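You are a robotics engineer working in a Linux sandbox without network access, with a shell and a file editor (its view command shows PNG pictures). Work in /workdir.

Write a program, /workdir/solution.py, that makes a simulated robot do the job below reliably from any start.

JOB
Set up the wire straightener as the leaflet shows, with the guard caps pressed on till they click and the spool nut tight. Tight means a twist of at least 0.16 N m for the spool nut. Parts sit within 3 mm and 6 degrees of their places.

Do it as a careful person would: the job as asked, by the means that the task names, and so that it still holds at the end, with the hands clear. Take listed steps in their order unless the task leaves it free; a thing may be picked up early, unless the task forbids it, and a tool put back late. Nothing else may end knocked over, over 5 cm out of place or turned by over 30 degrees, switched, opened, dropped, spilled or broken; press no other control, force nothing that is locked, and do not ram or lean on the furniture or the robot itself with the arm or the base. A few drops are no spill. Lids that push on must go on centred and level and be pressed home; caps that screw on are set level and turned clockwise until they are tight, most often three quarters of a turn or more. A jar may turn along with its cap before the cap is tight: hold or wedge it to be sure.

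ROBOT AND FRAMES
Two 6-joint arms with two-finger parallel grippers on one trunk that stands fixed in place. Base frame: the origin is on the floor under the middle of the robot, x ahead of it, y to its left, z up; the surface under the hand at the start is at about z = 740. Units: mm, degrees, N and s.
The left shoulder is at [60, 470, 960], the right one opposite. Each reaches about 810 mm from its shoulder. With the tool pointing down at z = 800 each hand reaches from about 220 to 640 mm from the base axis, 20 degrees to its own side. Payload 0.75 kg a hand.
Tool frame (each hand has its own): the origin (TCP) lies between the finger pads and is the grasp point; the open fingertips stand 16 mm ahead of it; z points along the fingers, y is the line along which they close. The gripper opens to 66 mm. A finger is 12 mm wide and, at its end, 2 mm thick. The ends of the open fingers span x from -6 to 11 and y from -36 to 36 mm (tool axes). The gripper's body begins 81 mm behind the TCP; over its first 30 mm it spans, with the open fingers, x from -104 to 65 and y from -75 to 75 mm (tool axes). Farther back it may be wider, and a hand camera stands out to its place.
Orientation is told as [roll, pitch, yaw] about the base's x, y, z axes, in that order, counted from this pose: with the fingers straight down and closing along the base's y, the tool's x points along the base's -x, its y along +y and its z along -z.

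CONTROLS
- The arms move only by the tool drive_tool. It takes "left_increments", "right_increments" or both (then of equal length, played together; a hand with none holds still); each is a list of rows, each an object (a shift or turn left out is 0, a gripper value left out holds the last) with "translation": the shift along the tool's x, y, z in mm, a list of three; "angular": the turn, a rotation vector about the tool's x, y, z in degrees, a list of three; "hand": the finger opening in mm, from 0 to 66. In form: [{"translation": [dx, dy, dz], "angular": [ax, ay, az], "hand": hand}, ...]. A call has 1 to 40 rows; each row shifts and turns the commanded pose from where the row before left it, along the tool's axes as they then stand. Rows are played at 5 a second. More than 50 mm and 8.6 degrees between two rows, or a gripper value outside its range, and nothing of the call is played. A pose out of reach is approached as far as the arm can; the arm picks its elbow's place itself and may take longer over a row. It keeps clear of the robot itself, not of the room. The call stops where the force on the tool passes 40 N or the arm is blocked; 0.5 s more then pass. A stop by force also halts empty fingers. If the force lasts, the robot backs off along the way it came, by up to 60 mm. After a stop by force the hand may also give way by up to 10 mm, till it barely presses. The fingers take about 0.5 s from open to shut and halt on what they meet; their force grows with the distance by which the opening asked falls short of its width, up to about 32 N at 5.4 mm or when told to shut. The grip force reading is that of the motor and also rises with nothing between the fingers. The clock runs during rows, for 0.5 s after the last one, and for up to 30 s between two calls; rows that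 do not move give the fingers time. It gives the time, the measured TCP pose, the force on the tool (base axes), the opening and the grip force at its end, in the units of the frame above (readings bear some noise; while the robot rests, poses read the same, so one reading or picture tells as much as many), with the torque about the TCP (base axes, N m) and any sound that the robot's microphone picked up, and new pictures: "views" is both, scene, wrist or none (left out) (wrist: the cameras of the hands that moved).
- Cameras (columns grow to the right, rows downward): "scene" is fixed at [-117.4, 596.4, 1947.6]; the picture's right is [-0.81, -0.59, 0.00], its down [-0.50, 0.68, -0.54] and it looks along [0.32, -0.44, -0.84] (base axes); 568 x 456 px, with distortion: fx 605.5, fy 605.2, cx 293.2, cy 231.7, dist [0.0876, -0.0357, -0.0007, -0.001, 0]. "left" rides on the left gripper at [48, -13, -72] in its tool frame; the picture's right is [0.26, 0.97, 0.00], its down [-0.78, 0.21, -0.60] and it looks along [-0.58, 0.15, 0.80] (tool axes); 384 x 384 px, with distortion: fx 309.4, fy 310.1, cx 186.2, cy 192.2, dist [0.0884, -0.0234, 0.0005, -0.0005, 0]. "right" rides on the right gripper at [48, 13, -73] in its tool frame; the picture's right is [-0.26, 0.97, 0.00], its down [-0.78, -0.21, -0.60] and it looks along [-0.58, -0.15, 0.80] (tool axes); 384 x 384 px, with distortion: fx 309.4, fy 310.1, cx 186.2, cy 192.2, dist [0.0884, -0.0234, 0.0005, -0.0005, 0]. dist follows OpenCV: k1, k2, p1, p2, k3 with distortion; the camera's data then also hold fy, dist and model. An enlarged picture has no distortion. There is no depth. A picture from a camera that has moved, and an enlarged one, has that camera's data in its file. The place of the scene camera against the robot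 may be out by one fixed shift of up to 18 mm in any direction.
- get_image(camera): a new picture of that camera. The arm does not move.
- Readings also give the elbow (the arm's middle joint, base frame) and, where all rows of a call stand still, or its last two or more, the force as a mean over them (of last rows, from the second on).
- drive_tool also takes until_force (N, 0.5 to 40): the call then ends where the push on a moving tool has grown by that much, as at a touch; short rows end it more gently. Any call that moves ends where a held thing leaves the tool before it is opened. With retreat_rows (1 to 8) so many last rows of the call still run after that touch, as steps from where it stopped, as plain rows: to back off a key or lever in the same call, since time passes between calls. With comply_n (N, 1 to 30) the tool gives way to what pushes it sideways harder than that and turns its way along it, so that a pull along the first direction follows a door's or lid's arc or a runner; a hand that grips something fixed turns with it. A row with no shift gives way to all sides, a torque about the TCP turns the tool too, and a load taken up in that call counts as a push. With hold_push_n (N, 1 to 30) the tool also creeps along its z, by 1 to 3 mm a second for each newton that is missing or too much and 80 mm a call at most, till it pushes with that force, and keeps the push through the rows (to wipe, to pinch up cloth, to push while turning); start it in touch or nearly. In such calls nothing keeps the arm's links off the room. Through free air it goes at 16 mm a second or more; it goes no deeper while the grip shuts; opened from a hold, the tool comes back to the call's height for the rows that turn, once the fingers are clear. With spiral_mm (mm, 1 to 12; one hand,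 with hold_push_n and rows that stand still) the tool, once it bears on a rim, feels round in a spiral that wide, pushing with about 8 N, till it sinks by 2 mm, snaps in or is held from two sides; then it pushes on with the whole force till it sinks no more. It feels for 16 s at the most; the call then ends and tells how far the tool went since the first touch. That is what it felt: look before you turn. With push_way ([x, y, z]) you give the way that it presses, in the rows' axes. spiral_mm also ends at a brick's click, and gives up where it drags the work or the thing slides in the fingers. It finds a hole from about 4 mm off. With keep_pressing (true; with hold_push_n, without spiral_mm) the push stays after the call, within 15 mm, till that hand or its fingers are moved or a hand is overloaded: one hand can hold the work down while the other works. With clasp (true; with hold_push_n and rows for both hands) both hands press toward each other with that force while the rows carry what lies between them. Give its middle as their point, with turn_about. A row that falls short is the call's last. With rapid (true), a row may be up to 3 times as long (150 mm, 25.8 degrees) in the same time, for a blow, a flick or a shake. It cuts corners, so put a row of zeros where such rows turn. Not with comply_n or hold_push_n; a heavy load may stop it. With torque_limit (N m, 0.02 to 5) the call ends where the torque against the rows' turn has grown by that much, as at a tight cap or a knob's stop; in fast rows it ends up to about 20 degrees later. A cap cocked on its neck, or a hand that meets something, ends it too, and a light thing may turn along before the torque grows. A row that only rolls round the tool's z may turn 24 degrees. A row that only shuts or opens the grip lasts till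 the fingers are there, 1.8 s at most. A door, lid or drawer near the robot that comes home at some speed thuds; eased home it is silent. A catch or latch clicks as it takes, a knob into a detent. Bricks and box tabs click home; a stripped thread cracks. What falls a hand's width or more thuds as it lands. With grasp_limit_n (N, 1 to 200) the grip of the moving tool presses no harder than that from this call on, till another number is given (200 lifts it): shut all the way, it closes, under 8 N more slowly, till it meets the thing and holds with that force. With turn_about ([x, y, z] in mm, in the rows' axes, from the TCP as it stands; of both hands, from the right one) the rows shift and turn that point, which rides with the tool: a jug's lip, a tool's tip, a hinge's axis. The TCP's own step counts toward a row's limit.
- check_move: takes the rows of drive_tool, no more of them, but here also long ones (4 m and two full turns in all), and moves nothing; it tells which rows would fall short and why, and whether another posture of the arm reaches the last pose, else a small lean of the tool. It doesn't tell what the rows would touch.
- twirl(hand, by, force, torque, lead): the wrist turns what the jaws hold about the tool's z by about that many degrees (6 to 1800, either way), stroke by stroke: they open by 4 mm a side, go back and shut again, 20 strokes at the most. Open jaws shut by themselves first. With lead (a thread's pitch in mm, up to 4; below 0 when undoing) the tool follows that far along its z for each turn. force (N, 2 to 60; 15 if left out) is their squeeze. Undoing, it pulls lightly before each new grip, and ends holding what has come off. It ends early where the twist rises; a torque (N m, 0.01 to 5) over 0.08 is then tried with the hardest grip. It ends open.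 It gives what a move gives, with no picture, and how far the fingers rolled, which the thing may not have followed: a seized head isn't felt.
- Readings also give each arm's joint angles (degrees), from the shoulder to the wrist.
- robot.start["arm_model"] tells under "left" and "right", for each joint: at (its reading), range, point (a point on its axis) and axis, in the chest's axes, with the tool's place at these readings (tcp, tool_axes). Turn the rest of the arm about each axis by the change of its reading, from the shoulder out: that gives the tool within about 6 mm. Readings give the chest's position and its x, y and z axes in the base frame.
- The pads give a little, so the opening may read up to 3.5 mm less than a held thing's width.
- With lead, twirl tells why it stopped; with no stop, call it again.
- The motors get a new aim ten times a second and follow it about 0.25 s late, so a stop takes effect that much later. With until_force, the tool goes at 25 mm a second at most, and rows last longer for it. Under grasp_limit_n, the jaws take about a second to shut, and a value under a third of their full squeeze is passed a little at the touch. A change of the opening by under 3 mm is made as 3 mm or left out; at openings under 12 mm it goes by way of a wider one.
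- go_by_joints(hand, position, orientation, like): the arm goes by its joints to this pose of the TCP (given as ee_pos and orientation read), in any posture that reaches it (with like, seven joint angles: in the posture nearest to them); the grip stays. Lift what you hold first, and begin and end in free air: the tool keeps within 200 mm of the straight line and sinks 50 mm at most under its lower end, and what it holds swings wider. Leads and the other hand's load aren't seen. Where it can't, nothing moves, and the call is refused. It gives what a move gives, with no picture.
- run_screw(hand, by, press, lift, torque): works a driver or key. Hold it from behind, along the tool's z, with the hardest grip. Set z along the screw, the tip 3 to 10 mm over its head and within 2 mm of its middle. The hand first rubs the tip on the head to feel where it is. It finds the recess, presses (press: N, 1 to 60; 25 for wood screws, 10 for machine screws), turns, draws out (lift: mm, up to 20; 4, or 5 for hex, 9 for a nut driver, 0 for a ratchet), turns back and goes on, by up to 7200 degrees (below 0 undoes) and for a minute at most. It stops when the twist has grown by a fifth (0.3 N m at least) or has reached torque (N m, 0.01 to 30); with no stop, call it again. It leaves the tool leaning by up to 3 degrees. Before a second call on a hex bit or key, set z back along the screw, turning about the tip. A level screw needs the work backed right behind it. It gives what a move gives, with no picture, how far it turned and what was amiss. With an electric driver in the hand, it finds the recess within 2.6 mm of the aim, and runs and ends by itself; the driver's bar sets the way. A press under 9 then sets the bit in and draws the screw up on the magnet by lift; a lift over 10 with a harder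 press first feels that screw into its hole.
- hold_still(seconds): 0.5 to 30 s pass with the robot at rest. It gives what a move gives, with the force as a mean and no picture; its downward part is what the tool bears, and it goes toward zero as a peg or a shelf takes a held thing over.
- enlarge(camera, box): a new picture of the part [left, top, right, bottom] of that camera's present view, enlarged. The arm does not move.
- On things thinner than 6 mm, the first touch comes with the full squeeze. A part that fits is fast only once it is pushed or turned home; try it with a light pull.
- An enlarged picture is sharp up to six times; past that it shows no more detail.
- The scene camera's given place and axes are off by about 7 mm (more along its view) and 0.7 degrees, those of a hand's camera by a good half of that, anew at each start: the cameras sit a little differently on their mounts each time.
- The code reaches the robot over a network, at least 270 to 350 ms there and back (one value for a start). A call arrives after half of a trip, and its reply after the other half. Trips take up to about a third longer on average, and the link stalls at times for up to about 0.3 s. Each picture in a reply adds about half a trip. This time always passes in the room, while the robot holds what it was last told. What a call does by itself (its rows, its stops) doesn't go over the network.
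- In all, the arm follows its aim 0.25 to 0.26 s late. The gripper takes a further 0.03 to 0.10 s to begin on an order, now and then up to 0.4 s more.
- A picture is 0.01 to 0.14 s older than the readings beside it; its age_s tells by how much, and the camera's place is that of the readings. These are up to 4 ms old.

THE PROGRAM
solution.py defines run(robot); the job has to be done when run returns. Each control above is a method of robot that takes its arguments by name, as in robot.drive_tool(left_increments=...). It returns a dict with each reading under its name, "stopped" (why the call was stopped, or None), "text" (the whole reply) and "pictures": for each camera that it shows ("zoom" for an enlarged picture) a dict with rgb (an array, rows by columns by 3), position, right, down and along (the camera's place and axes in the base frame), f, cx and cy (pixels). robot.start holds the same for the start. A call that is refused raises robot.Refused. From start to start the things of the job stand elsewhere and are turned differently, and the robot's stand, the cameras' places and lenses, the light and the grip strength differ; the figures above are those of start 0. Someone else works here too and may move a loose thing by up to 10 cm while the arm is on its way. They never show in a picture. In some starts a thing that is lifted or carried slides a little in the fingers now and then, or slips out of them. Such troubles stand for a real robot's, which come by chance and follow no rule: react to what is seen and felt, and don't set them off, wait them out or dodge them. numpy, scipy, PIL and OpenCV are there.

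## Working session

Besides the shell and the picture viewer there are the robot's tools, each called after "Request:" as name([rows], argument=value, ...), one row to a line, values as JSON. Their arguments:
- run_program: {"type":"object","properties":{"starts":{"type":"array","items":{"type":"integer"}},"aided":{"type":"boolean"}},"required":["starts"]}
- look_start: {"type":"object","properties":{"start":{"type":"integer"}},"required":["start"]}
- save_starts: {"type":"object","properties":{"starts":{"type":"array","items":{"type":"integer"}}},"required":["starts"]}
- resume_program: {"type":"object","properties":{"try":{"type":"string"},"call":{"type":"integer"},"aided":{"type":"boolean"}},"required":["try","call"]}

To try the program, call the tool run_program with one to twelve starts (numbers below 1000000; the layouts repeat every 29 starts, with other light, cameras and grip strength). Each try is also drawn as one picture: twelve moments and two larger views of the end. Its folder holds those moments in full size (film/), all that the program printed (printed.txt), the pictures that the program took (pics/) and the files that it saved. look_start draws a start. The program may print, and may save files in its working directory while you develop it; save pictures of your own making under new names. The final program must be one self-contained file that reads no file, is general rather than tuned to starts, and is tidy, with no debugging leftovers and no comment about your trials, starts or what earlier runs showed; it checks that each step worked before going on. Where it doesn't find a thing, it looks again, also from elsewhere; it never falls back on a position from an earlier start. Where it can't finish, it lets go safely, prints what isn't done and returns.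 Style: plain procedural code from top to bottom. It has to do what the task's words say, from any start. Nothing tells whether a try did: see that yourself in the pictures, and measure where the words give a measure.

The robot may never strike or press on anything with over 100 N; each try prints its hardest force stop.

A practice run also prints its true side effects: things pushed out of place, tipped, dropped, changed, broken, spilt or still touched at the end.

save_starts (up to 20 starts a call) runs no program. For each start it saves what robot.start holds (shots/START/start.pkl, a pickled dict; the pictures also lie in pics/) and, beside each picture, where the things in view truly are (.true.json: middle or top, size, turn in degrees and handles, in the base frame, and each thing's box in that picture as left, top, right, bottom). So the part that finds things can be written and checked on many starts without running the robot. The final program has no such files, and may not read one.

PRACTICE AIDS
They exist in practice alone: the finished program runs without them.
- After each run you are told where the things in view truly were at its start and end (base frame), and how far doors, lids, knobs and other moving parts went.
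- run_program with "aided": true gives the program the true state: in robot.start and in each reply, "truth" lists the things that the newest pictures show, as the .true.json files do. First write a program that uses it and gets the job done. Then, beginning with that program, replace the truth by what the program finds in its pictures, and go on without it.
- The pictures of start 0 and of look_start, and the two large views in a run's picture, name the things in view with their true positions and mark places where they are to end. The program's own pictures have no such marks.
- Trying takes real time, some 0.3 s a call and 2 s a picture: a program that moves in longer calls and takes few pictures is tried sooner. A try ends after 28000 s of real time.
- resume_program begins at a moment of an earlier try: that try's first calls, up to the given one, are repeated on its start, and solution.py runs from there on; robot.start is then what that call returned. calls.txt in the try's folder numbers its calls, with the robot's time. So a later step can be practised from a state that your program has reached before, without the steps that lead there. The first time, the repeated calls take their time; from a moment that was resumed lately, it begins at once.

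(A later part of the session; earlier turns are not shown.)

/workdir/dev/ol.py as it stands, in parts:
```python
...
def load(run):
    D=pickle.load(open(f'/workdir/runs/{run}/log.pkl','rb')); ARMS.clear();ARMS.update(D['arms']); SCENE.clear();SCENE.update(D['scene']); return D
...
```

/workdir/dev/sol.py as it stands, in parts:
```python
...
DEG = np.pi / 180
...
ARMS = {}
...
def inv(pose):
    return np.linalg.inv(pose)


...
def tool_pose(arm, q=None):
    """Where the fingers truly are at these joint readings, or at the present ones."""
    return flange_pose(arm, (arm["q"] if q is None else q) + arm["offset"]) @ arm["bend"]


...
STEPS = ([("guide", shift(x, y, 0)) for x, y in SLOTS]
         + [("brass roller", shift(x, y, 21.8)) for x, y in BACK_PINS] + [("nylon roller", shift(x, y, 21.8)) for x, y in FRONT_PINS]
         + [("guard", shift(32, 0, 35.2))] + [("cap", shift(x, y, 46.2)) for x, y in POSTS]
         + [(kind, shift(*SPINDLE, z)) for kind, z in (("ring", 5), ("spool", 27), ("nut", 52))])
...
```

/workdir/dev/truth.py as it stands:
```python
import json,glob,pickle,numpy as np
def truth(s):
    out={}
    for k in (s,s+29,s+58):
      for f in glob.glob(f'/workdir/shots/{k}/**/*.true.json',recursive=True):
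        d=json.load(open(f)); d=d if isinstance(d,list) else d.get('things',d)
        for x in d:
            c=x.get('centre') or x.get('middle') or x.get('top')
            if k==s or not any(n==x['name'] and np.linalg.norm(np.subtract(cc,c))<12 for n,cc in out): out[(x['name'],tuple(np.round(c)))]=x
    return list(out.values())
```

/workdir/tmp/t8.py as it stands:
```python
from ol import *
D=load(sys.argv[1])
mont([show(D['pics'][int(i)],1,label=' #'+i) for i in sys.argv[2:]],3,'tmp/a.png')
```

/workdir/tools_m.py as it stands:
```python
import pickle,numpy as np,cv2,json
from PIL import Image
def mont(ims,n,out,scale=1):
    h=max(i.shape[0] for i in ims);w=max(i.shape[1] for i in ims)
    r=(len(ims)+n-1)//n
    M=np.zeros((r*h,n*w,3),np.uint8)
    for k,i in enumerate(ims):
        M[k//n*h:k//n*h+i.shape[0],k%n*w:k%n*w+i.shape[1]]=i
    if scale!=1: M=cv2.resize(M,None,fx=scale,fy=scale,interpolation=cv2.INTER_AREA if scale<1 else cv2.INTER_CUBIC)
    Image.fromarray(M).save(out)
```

View /workdir/tmp/a.png

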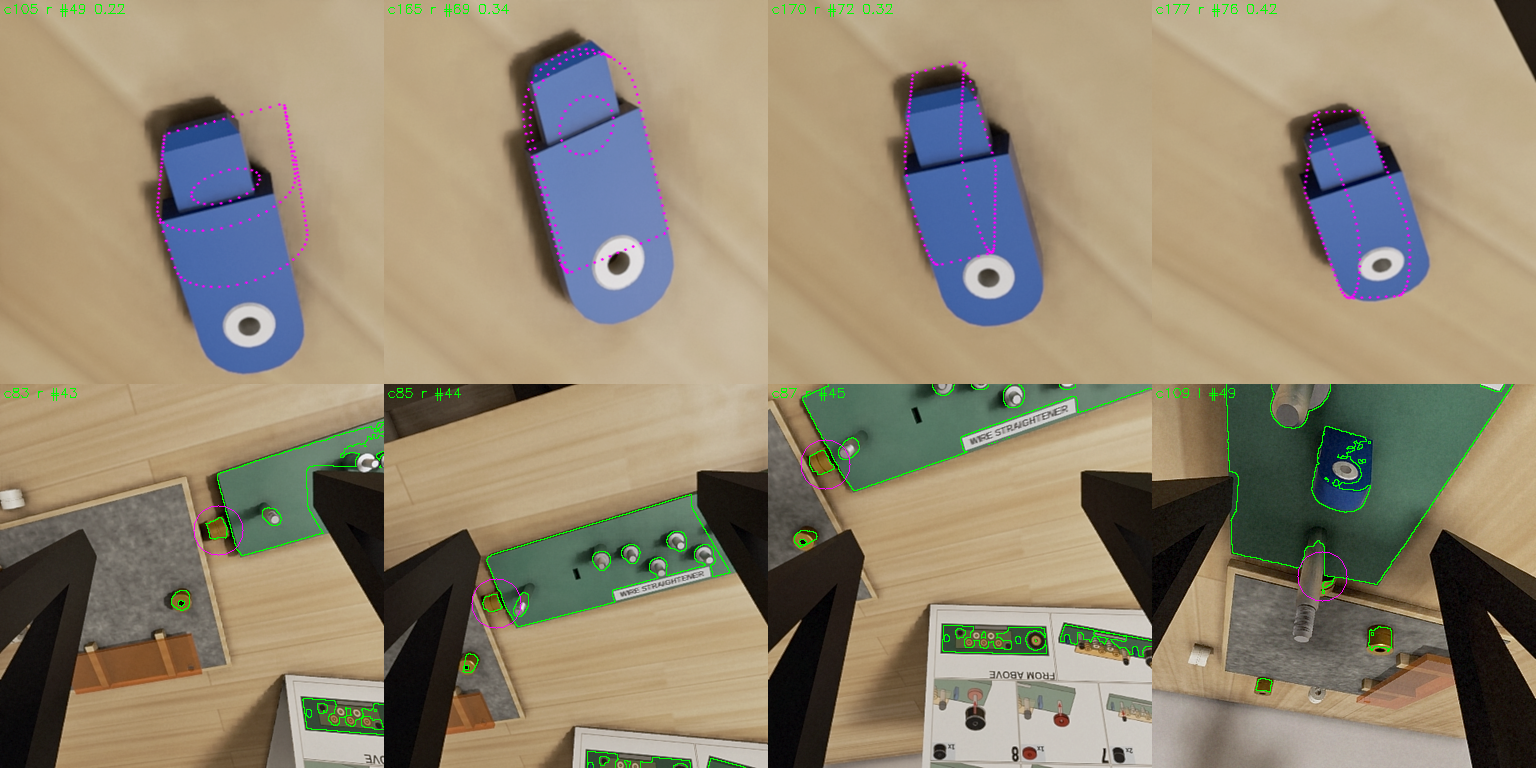

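```bash
cd /workdir && cat > tmp/t27.py <<'E'
from ol import *
for run,calls in (('020_start113',(252,254,260,262,294)),('020_start94',(226,228,229))):
    D=load(run)
    for c in calls:
        ctl,opt,rep,st=D['log'][c-1]; h='right' if 'right_increments' in opt or opt.get('hand')=='right' else 'left'
        print(run,c,ctl,h,rep.get(h+'_ee_pos'),rep.get(h+'_orientation'),np.round(st[h]['q']/DEG),rep.get(h+'_elbow'),rep.get(h+'_wrist_force'),(rep.get('stopped') or '')[:200])
import glob
lo=[]
for d in sorted(glob.glob('/workdir/runs/0[12][0789]_*')):
    try: D=load(d.split('/')[-1])
    except Exception: continue
    for h in ('left','right'):
        E=[(r[h+'_elbow'][0],round(st[h]['q'][1]/DEG)) for _,_,r,st in D['log'] if h+'_elbow' in r]
        lo.append((min(E),h,d[-8:]))
print(sorted(lo)[:12])
E
./py tmp/t27.py; grep -a 'blocked' runs/*/trace.txt | cut -c1-160; grep -a 'cost\|drag\|STOPP\|NO PLAN' runs/020_start133/trace.txt | cut -c1-170 | sed 's/array//g; s/np.float64//; s/  */ /g' | head -70
```

```text
020_start113 252 drive_tool right [282.4, -230.4, 915.2] [-1.5, -20.8, 44.2] [ 49. -10. 133.  -5.  36.   9.] [63.0, -466.1, 1266.1] [-4.0, -5.6, -0.4] 
020_start113 254 drive_tool right [212.2, -302.0, 937.1] [-2.0, -20.5, 40.8] [ 53. -34. 147.  -9.  47.  18.] [-10.0, -564.0, 1243.0] [0.5, -2.1, -2.6] stopped in row 6 (right hand): the arm was blocked (upper arm on something outside); the commanded pose is now the measured one
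020_start113 260 drive_tool right [406.3, -214.8, 916.7] [-1.7, -20.8, 34.9] [ 38.   7. 112.  -4.  40.   6.] [137.0, -410.0, 1250.0] [-7.2, -5.3, -0.8] 
020_start113 262 drive_tool right [223.0, -319.3, 978.7] [-2.0, -17.6, 17.3] [ 53. -34. 138. -13.  63.  41.] [-9.9, -564.1, 1243.0] [1.5, 0.8, -4.0] stopped in row 10 (right hand): the arm was blocked (upper arm on something outside); the commanded pose is now the measured one
020_start113 294 drive_tool left [167.3, 432.4, 934.3] [-1.2, -19.8, 4.0] [-44. -64. 158.  14.  72. -51.] [-116.1, 640.0, 1144.0] [5.0, -1.9, 2.8] 
020_start94 226 drive_tool right [452.8, -338.3, 910.2] [2.3, -20.9, 12.2] [ 19.   5. 116.   0.  38.   6.] [142.1, -441.9, 1253.2] [-8.9, -1.6, -1.1] 
020_start94 228 drive_tool right [203.8, -371.2, 906.0] [1.9, -18.8, 25.8] [ 36. -44. 158.  -2.  47.  11.] [-72.0, -566.0, 1219.0] [0.0, -0.7, -2.2] stopped in row 9 (right hand): the force on the tool passed its limit at 40 N (the readings are from after the stop); the commanded pose is now the measured one
020_start94 229 enlarge left None None [-15. -60. 163.   7.  58. -20.] None None 
[((-171.2, -61), 'right', '_start94'), ((-161.9, -60), 'left', '_start94'), ((-119.0, -64), 'left', 'start113'), ((-112.1, -46), 'left', '_start78'), ((-92.0, -41), 'right', '_start78'), ((-75.9, -38), 'left', '_start68'), ((-72.0, -37), 'right', 'start113'), ((-68.0, -36), 'right', '_start82'), ((-55.9, -34), 'left', 'start105'), ((-4.0, -29), 'left', '_start58'), ((-4.0, -23), 'left', '_start62'), ((-2.1, -27), 'left', '_start60')]
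runs/020_start113/trace.txt:[254 459] STOPPED drive_tool stopped in row 6 (right hand): the arm was blocked (upper arm on something outside); the c
runs/020_start113/trace.txt:[262 472] STOPPED drive_tool stopped in row 10 (right hand): the arm was blocked (upper arm on something outside); the 
[93 169] cost 71.18888443451337 [93 169] better place ((17.6), ([-4., 10., 0., 0., 0., -5.]), ([-71., 26., 0., 0., 0., 38.]))
[93 169] drag left [-125. 0. 24.] [-7.89 18.72 0. ] 4.4 tilt 32 yaw 45 q2 60
[99 187] dragged [ 1.3 -2.6 -0.5] [ 14.6 -26.5 -12.3] 9.9
[104 194] cost 75.93775202452147 [104 194] better place ((24.6), ([-21., 52., 0., 0., 0., -22.]), ([-87., 60., 0., 0., 0., -75.]))
[104 194] drag left [-125. 0. 24.] [-28.33 77.64 0. ] 3.9 tilt 28 yaw 60 q2 55
[108 212] dragged [10.3 1. -0.5] [ 17. -22.7 -13.8] 9.9
[109 214] dragged [ 8.5 5.5 -0.1] [ 17.5 -20.7 -15.4] 9.9
[114 221] cost 66.27056579448852 [114 221] better place ((16.1), ([ -2., 34., 0., 0., 0., -13.]), ([-71., 23., 0., 0., 0., 40.]))
[114 221] drag left [-125. 0. 24.] [ 15.33 -39.69 0. ] 1.9 tilt 4 yaw 90 q2 64
[119 236] STOPPED drive_tool stopped in row 5 (left hand): the force on the tool passed its limit at 40 N (the readings
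[119 236] dragged [-13.6 38.1 -0.7] [ 8.8 -10.9 3. ] 10.1
[126 246] cost 65.05196311880123 [126 246] better place ((16.2), ([ -3., 35., 0., 0., 0., -13.]), ([-72., 24., 0., 0., 0., 40.]))
[126 246] drag left [-125. 0. 24.] [ 15.27 -39.73 0. ] 1.9 tilt 4 yaw 90 q2 65
[130 259] STOPPED drive_tool stopped in row 5 (left hand): the force on the tool passed its limit at 40 N (the readings
[130 259] dragged [-12.7 36.7 -3. ] [ 10. -13.8 0.5] 10.1
[137 269] cost 65.82423123825247 [137 269] better place ((16.1), ([ -2., 35., 0., 0., 0., -13.]), ([-71., 24., 0., 0., 0., 40.]))
[137 269] drag left [-125. 0. 24.] [ 15.32 -39.71 0. ] 1.9 tilt 4 yaw 90 q2 65
[143 284] STOPPED drive_tool stopped in row 5 (left hand): the force on the tool passed its limit at 40 N (the readings
[143 284] dragged [-17.7 35.9 -3.7] [ 9.3 -15.8 -1. ] 9.1
[150 293] cost 65.76392196311193 [150 293] better place ((16.1), ([ -2., 35., 0., 0., 0., -13.]), ([-71., 25., 0., 0., 0., 40.]))
[150 293] drag left [-125. 0. 24.] [ 15.35 -39.7 0. ] 1.9 tilt 4 yaw 90 q2 65
[154 307] STOPPED drive_tool stopped in row 5 (left hand): the force on the tool passed its limit at 40 N (the readings
[154 307] dragged [-12.6 38.3 -1. ] [ 4.1 -6.1 0.9] 10.1
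[161 317] cost 65.34892474253282 [161 317] better place ((16.3), ([ -9., 48., 0., 0., 0., -18.]), ([-55., 31., 0., 0., 0., 30.]))
[161 317] drag left [-125. 0. 24.] [ 7.66 -19.93 0. ] 1.9 tilt 4 yaw 90 q2 66
[166 331] STOPPED drive_tool stopped in row 4 (left hand): the force on the tool passed its limit at 40 N (the readings
[166 331] dragged [-5.1 17. -1.4] [ 8.2 -13.1 1.5] 10.1
[173 341] cost 65.0640872080783 [173 341] better place ((16.2), ([-32., 44., 0., 0., 0., -13.]), ([-52., 42., 0., 0., 0., 34.]))
[173 341] drag right [-125. 0. 24.] [-14.27 -38.09 0. ] 4.0 tilt 28 yaw 135 q2 61
[179 361] dragged [ 6.5 -1.5 -1.2] [ 13.4 23.5 -11.8] 9.9
[184 368] cost 64.38390714619288 [184 368] better place ((15.8), ([-9., 20., 0., 0., 0., -6.]), ([-64., 32., 0., 0., 0., 37.]))
[184 368] drag left [-125. 0. 24.] [ 15.14 -39.18 0. ] 2.4 tilt 16 yaw 75 q2 64
[190 386] STOPPED drive_tool stopped in row 5 (left hand): the force on the tool passed its limit at 40 N (the readings
[190 386] dragged [-13.1 36.8 -2.3] [ 8.9 -14.7 0.4] 9.7
[197 396] cost 64.76094827537429 [197 396] better place ((15.7), ([-38., 23., 0., 0., 0., -5.]), ([-63., 33., 0., 0., 0., 38.]))
[197 396] drag right [-125. 0. 24.] [-13.27 -39.06 0. ] 3.0 tilt 16 yaw 120 q2 57
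[204 417] dragged [ 7.4 0.7 -0.6] [ 17.1 23.9 -11.4] 9.7
[205 419] dragged [ 6.3 -5.1 -0.4] [ 18.2 21.7 -13.5] 9.9
[210 426] cost 52.958386684394085 [210 426] better place ((15.0), ([-22., -1., 0., 0., 0., 4.]), ([-63., 18., 0., 0., 0., 33.]))
[210 426] drag left [-125. 0. 24.] [ 15.95 -37.85 0. ] 3.5 tilt 20 yaw 45 q2 63
[217 446] STOPPED drive_tool stopped in row 8 (left hand): the held thing left the tool; the commanded pose is now the 
[217 446] dragged [10.5 5.4 2.2] [ 0. -0.1 0.5] 0.0
[224 455] cost 50.85078416145168 [224 455] better place ((17.3), ([-40., 5., 0., 0., 0., 1.]), ([-59., 34., 0., 0., 0., 35.]))
[224 455] drag right [-125. 0. 24.] [ -6.61 -19.86 0. ] 1.9 tilt 4 yaw 90 q2 61
[230 474] dragged [ 4.6 2. -0.8] [ 18.4 24.6 -11.9] 9.9
[231 475] dragged [ 3.6 -2.2 -0.9] [ 20.1 24. -11.8] 9.9
[236 483] cost 41.88384552751228 [236 483] better place ((13.5), ([-33., -6., 0., 0., 0., 6.]), ([-62., 23., 0., 0., 0., 31.]))
[236 483] drag left [-125. 0. 24.] [ 8.23 -18.61 0. ] 4.1 tilt 28 yaw 45 q2 60
[243 502] dragged [ 2.2 7.4 -3.7] [-10.1 21.1 3.6] 8.6
[244 504] dragged [ 6.1 5.5 -3.9] [-14.8 32.6 7.1] 6.3
[249 511] cost 42.12222673360853 [249 511] better place ((20.2), ([-12., 18., 0., 0., 0., -6.]), ([-60., 26., 0., 0., 0., 43.]))
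[249 511] drag right [-125. 0. 24.] [15.21 39.91 0. ] 1.9 tilt 4 yaw 90 q2 70
[255 530] STOPPED drive_tool stopped in row 5 (right hand): the force on the tool passed its limit at 40 N (the reading
[255 530] dragged [-13.7 -37.6 -3.8] [10.2 14.2 -1.1] 10.1
[262 540] cost 41.88417989717258 [262 540] better place ((15.0), ([-28., -17., 0., 0., 0., 11.]), ([-60., 20., 0., 0., 0., 32.]))
[262 540] drag left [-125. 0. 24.] [ 17.35 -36.59 0. ] 4.5 tilt 28 yaw 30 q2 64
[269 560] dragged [ 3.3 9.7 -6.4] [-17.5 33.2 6.4] 4.4
[270 562] dragged [ 7.5 3.4 -7.7] [-16.1 33.6 5.3] 3.2
[275 569] cost 40.095320199570565 [275 569] better place ((17.3), ([-8., 8., 0., 0., 0., -1.]), ([-47., 48., 0., 0., 0., 28.]))
[275 569] drag right [-125. 0. 24.] [16.26 39.51 0. ] 1.9 tilt 4 yaw 90 q2 73
[282 590] STOPPED drive_tool stopped in row 5 (right hand): the force on the tool passed its limit at 40 N (the reading
[282 590] dragged [-15.8 -38.8 -4.2] [ 9.4 11.3 0.2] 10.3
[289 600] cost 39.27843984831444 [289 600] better place ((13.0), ([-44., 5., 0., 0., 0., 10.]), ([-68., 23., 0., 0., 0., 40.]))
[289 600] drag left [76. 10.5 23. ] [-13.67 14.81 0. ] 6.6 tilt 48 yaw 0 q2 54
[297 620] dragged [ 2.6 2.1 -0.2] [ 25.6 -19.2 -13.4] 7.6
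[302 627] cost 34.29078853513049 [302 627] better place ((9.9), ([-31., -17., 0., 0., 0., 19.]), ([-66., 30., 0., 0., 0., 36.]))
[302 627] drag left [-125. 0. 24.] [ 19.41 -35.13 0. ] 5.0 tilt 32 yaw 15 q2 65
[308 642] dragged [ 2.2 7.9 -5.9] [-15.6 32. 7.2] 2.9
[309 644] dragged [ 5.6 2.9 -7. ] [-16.8 34.3 6.2] 1.7
[315 652] cost 32.5410960466164 [315 652] better place ((10.0), ([-30., -22., 0., 0., 0., 22.]), ([-65., 24., 0., 0., 0., 38.]))
```

```bash
cd /workdir && for d in runs/020_*; do echo "$d: $(awk '/===== guide/,/===== brass/' $d/trace.txt | grep -a 'plan\|examine\|placed\|STOP\|NO PLAN' | sed 's/^\[[0-9 ]*\] //' | awk '/^plan/{printf "%s%s(%s>%s)%s ", substr($2,1,1),$3,$5,$7,($10=="seat"?"":"T")} /^examine/{printf "e%s ", $4} /^placed/{printf "p%s ",$3} /STOP/{printf "STOP "} /NO PLAN/{printf "NOPLAN "}')"; done; python dev/sm.py 020 2>/dev/null | grep -a -A14 start107 | cut -c1-400 | head -30
```

```text
runs/020_start100: e1.18 l19.0(1>0)T e1.14 r5.5(6>6) p0.84 e1.08 l6.1(13>12) p0.90 
runs/020_start105: e1.10 l16.1(38>36) p0.89 e1.17 r6.5(6>6) p0.86 e1.15 l8.9(37>36) p0.83 
runs/020_start106: e1.16 l18.8(22>24) p0.86 e1.15 r9.6(31>30) p0.82 e1.29 l8.1(23>24) p0.87 
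runs/020_start107: e1.14 l18.8(13>12) p0.90 e1.21 r10.7(37>36) p0.84 e1.19 l6.2(13>12) p0.90 
runs/020_start113: e1.10 l10.4(18>18) p0.77 e1.10 l5.1(1>0) p0.90 
runs/020_start114: e1.13 l6.3(19>18) p0.88 e1.23 l6.4(6>6) p0.85 
runs/020_start115: e1.10 l16.4(17>18) p0.85 e1.25 r8.6(17>18) p0.89 e1.14 l6.9(18>18) p0.76 
runs/020_start120: e1.15 l16.8(19>18) p0.80 e1.11 r9.0(36>36) p0.80 e1.13 l6.7(18>18) p0.80 
runs/020_start133: NOPLAN NOPLAN NOPLAN NOPLAN NOPLAN NOPLAN NOPLAN 
runs/020_start90: e1.11 l18.2(18>18) p0.74 e1.13 r9.9(36>36) p0.86 e1.13 l6.7(18>18) p0.72 
runs/020_start93: e1.21 l20.5(7>6)T e1.09 r6.7(25>24) p0.81 e1.14 l6.5(25>24) p0.74 
runs/020_start94: e0.85 l19.2(7>6)T e0.26 e1.00 l20.8(1>0)T e0.90 r5.9(6>6) p0.85 STOP 
start107 |guid@91: l19 . r11 . w5 |guid@142: l6 . |bras@165: r8 . w2 |bras@191: r7 . |bras@210: r7 . |nylo@231: r10 . w1 |nylo@255: r9 . |guar@274: r7 . |cap@293: e94:0.84 l17 h95:0.57 h97:0.61 . w5 h99:0.62 . w1 <put aside 1.9315168355> h101:0.63 r18 . w1 <STOP force on t> . <put aside inf> r18 . w2 <STOP force on t> . <put aside inf> r18 . . <put aside inf> r20 . w3 |cap@518: e128:0.83 l16 . w2 
start113 |guid@88: l10 h47:0.61 . w1 |guid@111: l5 . w1 |bras@136: r6 <STOP held thing> r6 . |bras@173: r18 . |bras@195: <STOP arm was bl>x2 <SHORT w1 11 (row1 11: th> <FAILED> <END ['brass roller not> <real 732>
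start114 <drag left [-125.    0.> S |guid@101: l6 . w2 |guid@126: l6 . |bras@146: r10 . |bras@170: r8 . |bras@195: r7 . |nylo@216: r11 . w1 |nylo@239: r9 . |guar@257: r7 b87:0.36 . |cap@279: l28~ l14 . |cap@315: l9 . |ring@333: l10 . |spoo@354: l6 . |nut@379: l6 <STOP held thing> l9 . w3 b115:0.00 <strokes left 102 tilt > b119:0.00 b121:0.00 b123:0.00 <STOP torque gre> b125:0.00 <STOP torque gre> 
start115 |guid@93: l16 . r9 . |guid@136: l7 h61:0.59 . |bras@155: r7 . |bras@178: r6 . |bras@200: r6 . |nylo@220: r7 . |nylo@239: r8 . w2 |guar@262: r6 . |cap@288: l9 . |cap@308: l15~ r8 . |ring@345: l7 . |spoo@373: l5 . |nut@400: l6 . <strokes left 240 tilt > <STOP torque gre>x2 <END []> <real 1726>
start120 <drag right [-125.    0> S <drag right [-125.    0> S <drag left [-125.    0.> S |guid@130: l17 h57:0.59 . w1 r9 . |guid@177: l7 h67:0.61 . |bras@198: r8 . w2 |bras@225: e76:0.08 r8 . w2 |bras@248: r8 . |nylo@272: r8 . |nylo@294: r9 . |guar@316: r13 . |cap@350: l9 . |cap@376: l20~ r8 . |ring@410: l8 . w5 |spoo@446: l5 . w1 |nut@471: l14~ l6 . <strokes left 240 tilt > <STOP torque gre>x2 <
start133 <drag left [-125.    0.> S <drag left [-125.    0.> S <drag left [-125.    0.> <STOP force on t> S <drag left [-125.    0.> <STOP force on t> S <drag left [-125.    0.> <STOP force on t> S <drag left [-125.    0.> <STOP force on t> S <drag left [-125.    0.> <STOP force on t> S <drag right [-125.    0> S <drag left [-125.    0.> <STOP force on t> S <drag right [-125.    0> S <drag left [-
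start90 <drag right [104. -18. > S <drag right [104. -18. > S |guid@118: l18 h56:0.58 . w1 r10 . |guid@168: l7 h66:0.57 . |bras@191: r8 . |bras@213: r8 . |bras@236: r8 . |nylo@257: r9 . |nylo@282: r8 . |guar@302: r11 . |cap@329: l9 . w2 |cap@355: l15~ r6 . |ring@392: l7 . |spoo@416: l9 b116:0.40 <put aside 3.5329464184> l10 . |nut@457: l6 . <strokes left 240 tilt > <STOP torque gre>x2 p140:0.34 <E
start93 |guid@91: l20~ r7 h52:0.64 . |guid@127: l6 . w1 |bras@151: r22~ r12 . w1 |bras@193: r8 . |bras@217: r7 . |nylo@236: r9 . |nylo@256: r9 . w1 |guar@282: r11 . w1 |cap@314: e94:0.83 l11 . |cap@338: l12 . w1 |ring@362: e102:0.13 l10 . |spoo@392: l5 . |nut@417: l9 . w3 <strokes left 108 tilt > <STOP torque gre>x3 <END []> <real 2077>
start94 |guid@90: l19~ e49:0.26 l21~ r6 h53:0.65 . |guid@140: <STOP force on t> <FAILED> <END ['guide not fitted> <real 621>
```

```bash
cd /workdir && awk '/===== cap/{n++} n==1' runs/020_start107/trace.txt | cut -c1-150 | sed 's/  */ /g' | awk '/ feel /{f++; if(f>2) next} !/ feel /&&!/ready/{f=0} /ready/{if(f>2) next} {print}' | head -90
```

```text
[293 521] ===== cap [-40. 18. 46.2]
[296 530] examine 94 cap 0.84 [-3.1 -3.7 0.4] 87 gap -5.5
[296 530] plan left 17.4 tilt 33 > 54 lift 3 seat
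[301 544] take [-1.2 -0.2 0.3] [302 545] width -1.3
[305 555] held 95 0.57 [0.4 0.3 2.8] [ 4.8 27.4 4.1]
[306 555] base 96 0.76 65 [-0.3 -0.5 2.6 -0.1 -0.1 -0.2]
[308 560] held 97 0.61 [-0.4 0.3 0.7] [0.1 1.3 0.2]
[309 560] base 98 0.96 115 [0.2 1.6 0.8 0.5 0.3 0.1]
[311 563] ready [-0.5 -0.3 -1.5]
[312 565] feel 0 [-2.8 1.8 -3.9] [-5.4 6.9 -0.7]
[313 566] down [-0.1 -0.2 2.7] [-10.8 13.4 4.5]
[314 567] feel 0 [ 0.6 -0.1 -4.6] [ 4.7 -6.3 5.5]
[315 568] down [ 0.9 -0.2 2.7] [-2.7 3.3 4.2]
[316 572] feel 0.8 [-1.8 0.5 -4.1] [ 1.5 -1.8 4.9]
[317 573] down [-0.3 -0.3 2.7] [-3.5 4.8 4.4]
[318 576] feel 1.5 [-1.6 0.1 -4.3] [ 2.8 -4.4 3.1]
[319 577] down [ 0.4 -0.7 3.1] [ 1.2 -2.1 4.5]
[320 580] feel 2.2 [ 0. 1.2 -4.3] [ 12.3 -14.8 -0.2]
[321 581] down [1.2 0.2 2.3] [ 8. -9.1 4.5]
[322 585] feel 1.2 [ 0.7 1.3 -4.5] [ 9.6 -12.9 4.5]
[323 586] down [1.4 0.9 2.9] [-0.9 1.7 4.5]
[324 589] feel 3 [ 2.4 1.2 -4.6] [ 14.9 -16.7 -2.2]
[325 590] down [2.4 1.4 2.1] [ 13.8 -17. -2.7]
[328 593] held 99 0.62 [-0.6 0.2 1.6] [ 0.9 -0.6 0.4]
[329 593] base 100 0.95 115 [-0.5 -1.1 -3.4 -0.3 -0.1 -0.2]
[333 599] ready [-0.4 0.9 1. ]
[334 600] feel 0 [-0.3 -1.2 -2.3] [0.3 0.9 3.6]
[335 602] feel 0 [-0.4 -1. -2.8] [ 5. -4.6 3.1]
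[337 607] put aside 1.9315168355809362
[339 611] held 101 0.63 [-0.3 0.2 0.9] [0.2 0.7 0.2]
[341 615] set down [ 0.1 0.2 -1.1]
[345 622] base 102 0.83 415 [-1.7 2.1 -0.1 0. 0. 0.4]
[347 626] examine 103 cap 1.10 [ -1.3 -10. 1.7] 87 gap -0.5
[350 645] examine 104 cap 0.95 [ 0.5 1.1 -2.4] 89 gap -2.7
[350 645] plan right 17.7 tilt 35 > 54 lift 3 seat
[352 656] take [-1. -0.2 0. ] [353 658] width -1.5
[356 666] held 105 0.82 [-0.9 -0.3 -2.4] [ 0.4 -0.5 0.4]
[357 666] base 106 0.82 65 [ 0.6 -3. -0.3 0.3 0.1 0.2]
[359 670] ready [ 0. -0.7 -1.3]
[360 671] feel 0 [-0.3 0.2 -2.2] [-2. -9. 6.4]
[361 672] feel 0 [-0.1 0.1 -2.9] [ 0. -4.1 5.4]
[363 677] down [0.4 0.4 1.5] [-4. -8.3 3.6]
[364 678] press 8 [-0. -0.1 -3.8] [-0.3 -5.9 10.8] None
[365 680] press 12 [ 0.2 0.1 -4.1] [ 1.3 -4.7 20. ] None
[366 681] press 16 [ 0.4 0. -4.1] [ 7.1 3.8 23.2] None
[367 683] press 20 [ 0.5 -0.1 -3.9] [11.4 11. 27.8] None
[368 684] press 25 [ 0.7 -0.1 -3.8] [14.4 13.9 33.8] None
[369 685] STOPPED drive_tool stopped in row 1 (right hand): the force on the tool passed its limit at 46 N (the reading
[374 690] held 107 0.85 [ 0. -0. 0.] [-0. 0.2 -0. ]
[375 690] base 108 0.80 62 [-0.9 0.4 0.4 0.3 -0.1 0.2]
[377 694] ready [-0.5 -0.3 -1.2]
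[378 696] feel 0 [-0.1 -0.4 -2.7] [-3.2 -8.4 6.1]
[379 697] feel 0 [ 0.3 -0.5 -6.2] [3.5 3.6 4.7]
[380 699] press 8 [ 0.8 -0.3 -3.5] [ 3.5 -0.1 11.1] None
[381 700] press 12 [ 0.9 -0.2 -3.6] [ 1. -2.8 18.1] None
[382 702] press 16 [ 1.2 -0.2 -3.6] [ 9.3 8.2 21.1] None
[383 703] press 20 [ 1.1 -0.2 -3.4] [ 8.7 4.1 27.2] None
[384 704] press 25 [ 1.4 -0.2 -3.3] [14.1 11.5 33.3] None
[386 707] put aside inf
[388 714] held 109 0.79 [ 0.3 0.1 -0.7] [0.1 1.4 0.2]
[390 718] set down [ 0.9 -0.4 -0.3]
[394 724] base 110 0.82 435 [ 0.5 1.8 -0. 0.1 0.2 -0.5]
[396 734] examine 111 cap 0.96 [ 0.6 2.3 -2.2] 88 gap -2.5
[396 734] plan right 17.5 tilt 34 > 54 lift 3 seat
[399 747] take [-1. -0. -0.5] [400 748] width -1.5
[403 756] held 112 0.80 [ 0.2 -0.2 -1.6] [ 0.8 -0.3 1.1]
[404 756] base 113 0.86 65 [-0.1 -2.5 -0.5 -0.1 -0.3 0.2]
[406 760] ready [ 0.4 -0.5 -0.8]
[407 762] feel 0 [-0. 1.9 -0.7] [-0.8 -4.2 9. ]
[408 763] feel 0 [-1.3 0.6 0.1] [ 9.6 15.9 -4.6]
[411 771] down [0.9 0.2 0.6] [ -4.9 -11.6 4.6]
[412 772] press 8 [ 0.2 -0.1 -2.6] [-0.2 -4.1 12.5] None
[413 774] press 12 [ 0.4 -0.1 -2.6] [ 6.1 4.5 17.3] None
[414 775] press 16 [ 0.5 -0.1 -2.6] [ 9.3 7.4 22.1] None
[415 776] press 20 [ 0.9 -0.1 -2.4] [11.6 11.7 27.7] None
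[416 778] STOPPED drive_tool stopped in row 3 (right hand): the force on the tool passed its limit at 46 N (the reading
[416 778] press 25 [ 1. -0.5 -0.5] [-5.4 -6.9 2.9] None
[422 785] held 114 0.82 [ 0.1 0. -0.1] [0. 0.3 0. ]
[423 785] base 115 0.67 52 [-1.2 0.1 -0. 0.1 0.1 -0.2]
[427 790] ready [ 0.7 -0.8 0.6]
[428 792] feel 0 [ 0.4 -1. -3.8] [-0.8 -3.6 5.6]
[429 793] down [ 1.2 -0.8 -1.1] [ -7.7 -16.4 6.2]
[430 794] press 8 [ 0.5 0.4 -0.7] [-1.7 -4.4 13.3] None
[431 796] press 12 [ 0.3 0.3 -0.8] [ 3.2 -2.2 18.3] None
[432 797] press 16 [ 0.5 0.1 -0.8] [ 6.5 5. 23.4] None
[433 799] press 20 [ 0.9 0.2 -0.6] [ 6.9 3.9 29. ] None
[434 800] press 25 [ 1.3 0.2 -0.4] [11.8 10.4 35.8] None
[436 803] put aside inf
[438 810] held 116 0.79 [ 0.1 0. -0.4] [-0. 0.7 -0. ]
[440 813] set down [ 1. 0.6 -0.7]
```

```bash
cd /workdir && awk '/===== cap/{n++} n==1' runs/020_start107/trace.txt | cut -c1-120 | sed 's/  */ /g' | awk '/\[440 /,0' | grep -av ' feel \|ready' | head -40; ./py tmp/t8.py 020_start107 94 95 104 105 111 112 118 119
```

```text
[440 813] set down [ 1. 0.6 -0.7]
[444 820] base 117 0.86 432 [ 1.3 2.4 0.4 0.1 0.2 -0. ]
[446 831] examine 118 cap 0.92 [ 1.4 2.1 -2.5] 89 gap -2.8
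[446 831] plan right 18.0 tilt 35 > 55 lift 3 seat
[451 846] take [-1.3 -0.3 0.1] [452 847] width -1.5
[455 855] held 119 0.83 [-0.2 -0.4 -1.9] [0.8 1.4 1. ]
[456 855] base 120 0.72 54 [-0.5 -3.1 -1. -0.2 -0.2 -0. ]
[462 864] down [ 1.2 -0.5 1.6] [-0.3 -2.9 4.5]
[463 865] press 8 [ 0.2 0.1 -3.2] [ 0.1 -6. 12.6] None
[464 866] press 12 [ 0.4 0.1 -3.4] [ 2.9 -0.5 18.3] None
[465 868] press 16 [ 0.6 0.1 -3.3] [ 8.9 6.8 22.6] None
[466 869] press 20 [ 1.1 0.2 -3.1] [ 9.9 9.1 26.9] None
[467 871] press 25 [ 1.4 0.2 -3. ] [13.7 11.2 33.6] None
[471 876] held 121 0.84 [ 0.1 0.1 -0.2] [0.1 0.4 0.2]
[472 876] base 122 0.85 67 [-0.9 1.1 1.5 0.1 0. 0.2]
[477 883] down [ 0.7 -1.5 -0. ] [ -7.8 -14.9 4.8]
[478 884] press 8 [ 0.4 0.1 -2.8] [-0.1 -2. 11.1] None
[479 886] press 12 [ 0.5 0.1 -3. ] [ 1.6 -4.4 19.7] None
[480 887] press 16 [ 0.8 0.2 -3. ] [ 4.9 -0.8 24.1] None
[481 889] press 20 [ 0.7 0.2 -3. ] [ 5. 0.9 27.7] None
[482 890] press 25 [ 1. 0.2 -2.8] [11.4 8.7 33.8] None
[484 893] put aside inf
[486 900] held 123 0.79 [ 0. 0. -0.1] [-0.1 0.2 -0.1]
[488 903] set down [ 1. 0.4 -1. ]
[492 909] base 124 0.84 417 [ 0.2 0.8 -1.3 -0. 0.2 -0.3]
[494 920] examine 125 cap 0.97 [-0.3 1.8 -1.5] 88 gap -2.6
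[494 920] plan right 19.7 tilt 34 > 54 lift 3 seat
[498 935] take [0.9 0.5 0.2] [499 936] width -1.3
[502 944] held 126 0.80 [-1.3 -0.2 -1.7] [ 0.2 -2.4 0.3]
[503 944] base 127 0.72 58 [ 1. -2.4 -0.8 -0.2 -0.3 0.3]
[512 961] down [ 1.6 -0.5 2. ] [-2.2 -5.4 4.7]
[514 966] HEARD snap
[514 966] press 8 [ 0.7 0.8 -1. ] [-0.5 -2. 13.8] snap
[515 967] press 12 [ 0.6 0.9 -1.1] [ 5.5 5.1 17.6] None
```

View /workdir/tmp/a.png

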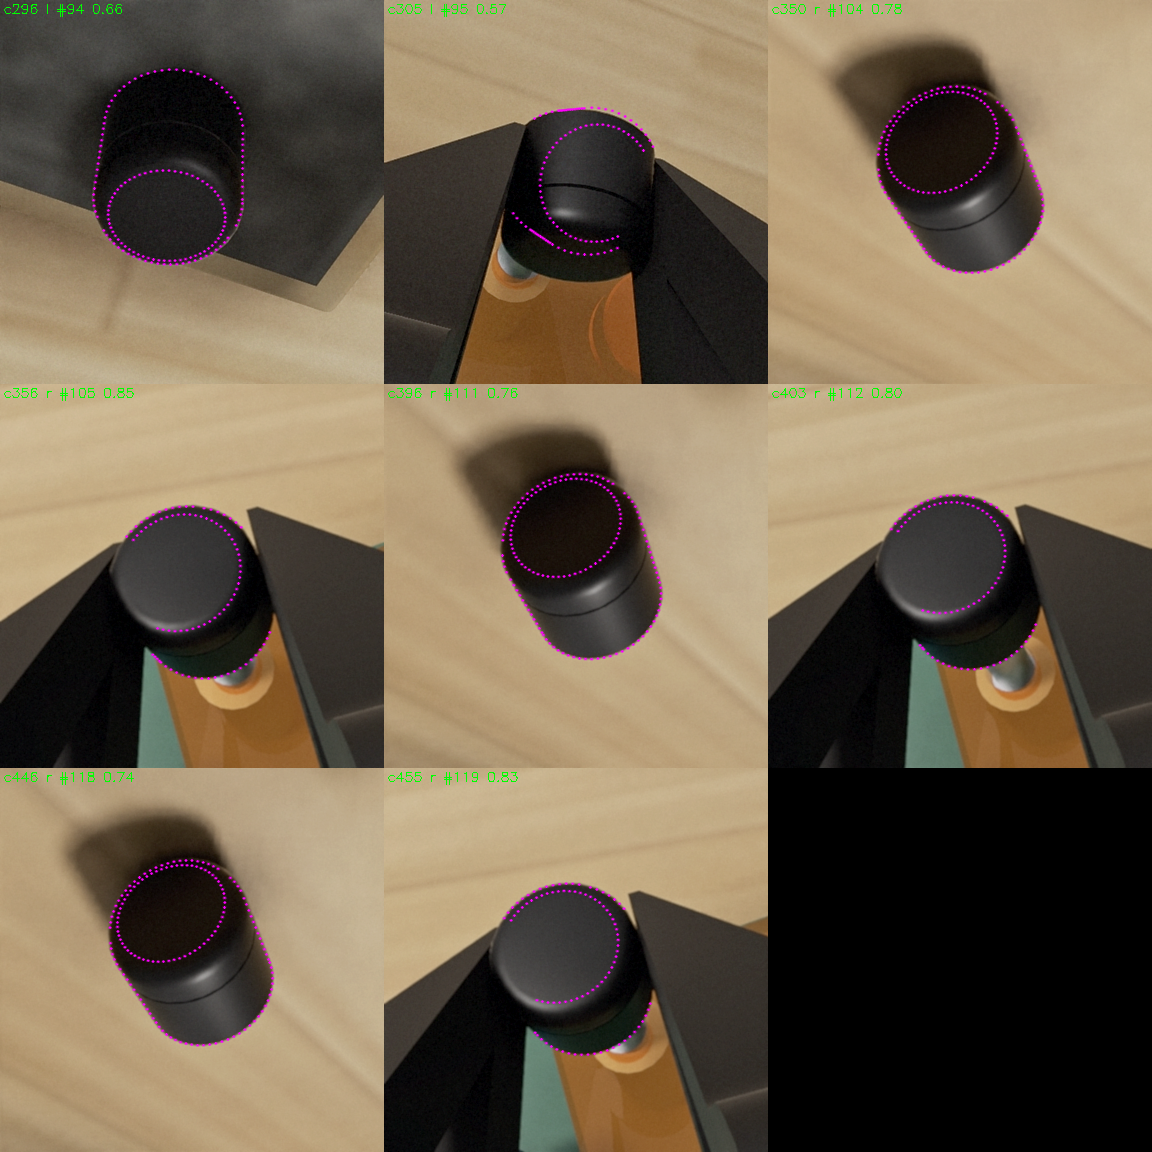

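```bash
cd /workdir && grep -a HEARD runs/020_start107/trace.txt; cat > tmp/t28.py <<'E'
from ol import *
D=load('020_start107')
for i in (105,107,112,114,119,121,126):
    p=D['pics'][i]; cap=max(p['fits'],key=lambda f:f[0])[1]; held=inv(p['tool'])@cap
    nxt=D['pics'][i+1]; base=D['pics'][i+2]['base'] if i!=126 else max(nxt['fits'],key=lambda f:f[0])[1]
    base=max(nxt['fits'],key=lambda f:f[0])[1]
    a=ARMS['right']; print(i,'held',np.round(held[:3,3],1),'base z %.1f'%base[2,3])
    for c in range(nxt['call'],nxt['call']+16):
        ctl,opt,rep,st=D['log'][c]
        if ctl!='drive_tool': break
        T=inv(base@STEPS[8][1])@tool_pose(a,st['right']['q'])@held
        if abs(T[2,3])<6: print('   ',c+1,np.round(T[:3,3],1),'tilt',np.round(T[:2,2]/DEG,1),np.round(rep['right_wrist_force']),rep['right_gripper_width'],rep.get('heard') or '')
E
./py tmp/t28.py | awk 'NR<16 || /held/ || NR>50' | head -50
```

```text
[514 966] HEARD snap
[541 1030] HEARD snap
105 held [2.4 0.  8.4] base z 757.2
    364 [ 0.  -0.6  2.4] tilt [ 2.4 -2.8] [-0. -6. 11.] 16.5 
    365 [-0.1 -0.4  2. ] tilt [ 3.4 -2.2] [ 1. -5. 20.] 16.5 
    366 [ 0.  -0.3  1.9] tilt [ 4.4 -1.5] [ 7.  4. 23.] 16.5 
    367 [ 0.1 -0.3  1.9] tilt [ 5.4 -0.8] [11. 11. 28.] 16.5 
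    368 [ 0.2 -0.1  1.8] tilt [6.9 0.2] [14. 14. 34.] 16.5 
    369 [ 0.4 -0.2  3.7] tilt [6.8 0. ] [ -5. -11.   3.] 16.5 
107 held [ 1.4 -0.3 10.3] base z 757.5
    379 [0.5 0.2 3.7] tilt [0.9 0.5] [4. 4. 5.] 16.5 
    380 [0.9 0.7 0. ] tilt [2.8 1.5] [ 4. -0. 11.] 16.5 
    381 [ 0.9  0.8 -0.2] tilt [3.8 2.2] [ 1. -3. 18.] 16.5 
    382 [ 1.   1.  -0.4] tilt [5. 3.] [ 9.  8. 21.] 16.5 
    383 [ 1.   0.8 -0.3] tilt [6.2 3.7] [ 9.  4. 27.] 16.5 
    384 [ 1.   1.  -0.4] tilt [7.6 4.8] [14. 12. 33.] 16.5 
    385 [1.5 1.  1.1] tilt [7.9 4.9] [3. 4. 7.] 16.5 
112 held [ 2.4 -0.2 10.5] base z 757.0
114 held [ 2.4 -0.2 10.4] base z 757.0
119 held [ 2.  -0.4 10.9] base z 756.3
121 held [ 2.2 -0.3 10.7] base z 757.8
126 held [ 2.2 -0.2 12.9] base z 755.7
    512 [0.8 1.5 5. ] tilt [0.1 0.2] [-2. -5.  5.] 16.5 
    513 [0.7 1.5 2.2] tilt [1.2 1. ] [ -7. -13.   8.] 16.5 
    514 [0.2 2.2 1. ] tilt [2.5 2.1] [-0. -2. 14.] 16.7 snap
    515 [-0.   2.1  0.7] tilt [3.3 2.9] [ 6.  5. 18.] 16.7 
    516 [0.3 2.2 1.1] tilt [3.1 3.7] [-3. -8. 10.] 16.7 
    517 [-0.6  1.7  1.3] tilt [3.6 3.5] [ 1.  2. 10.] 24.6 
```

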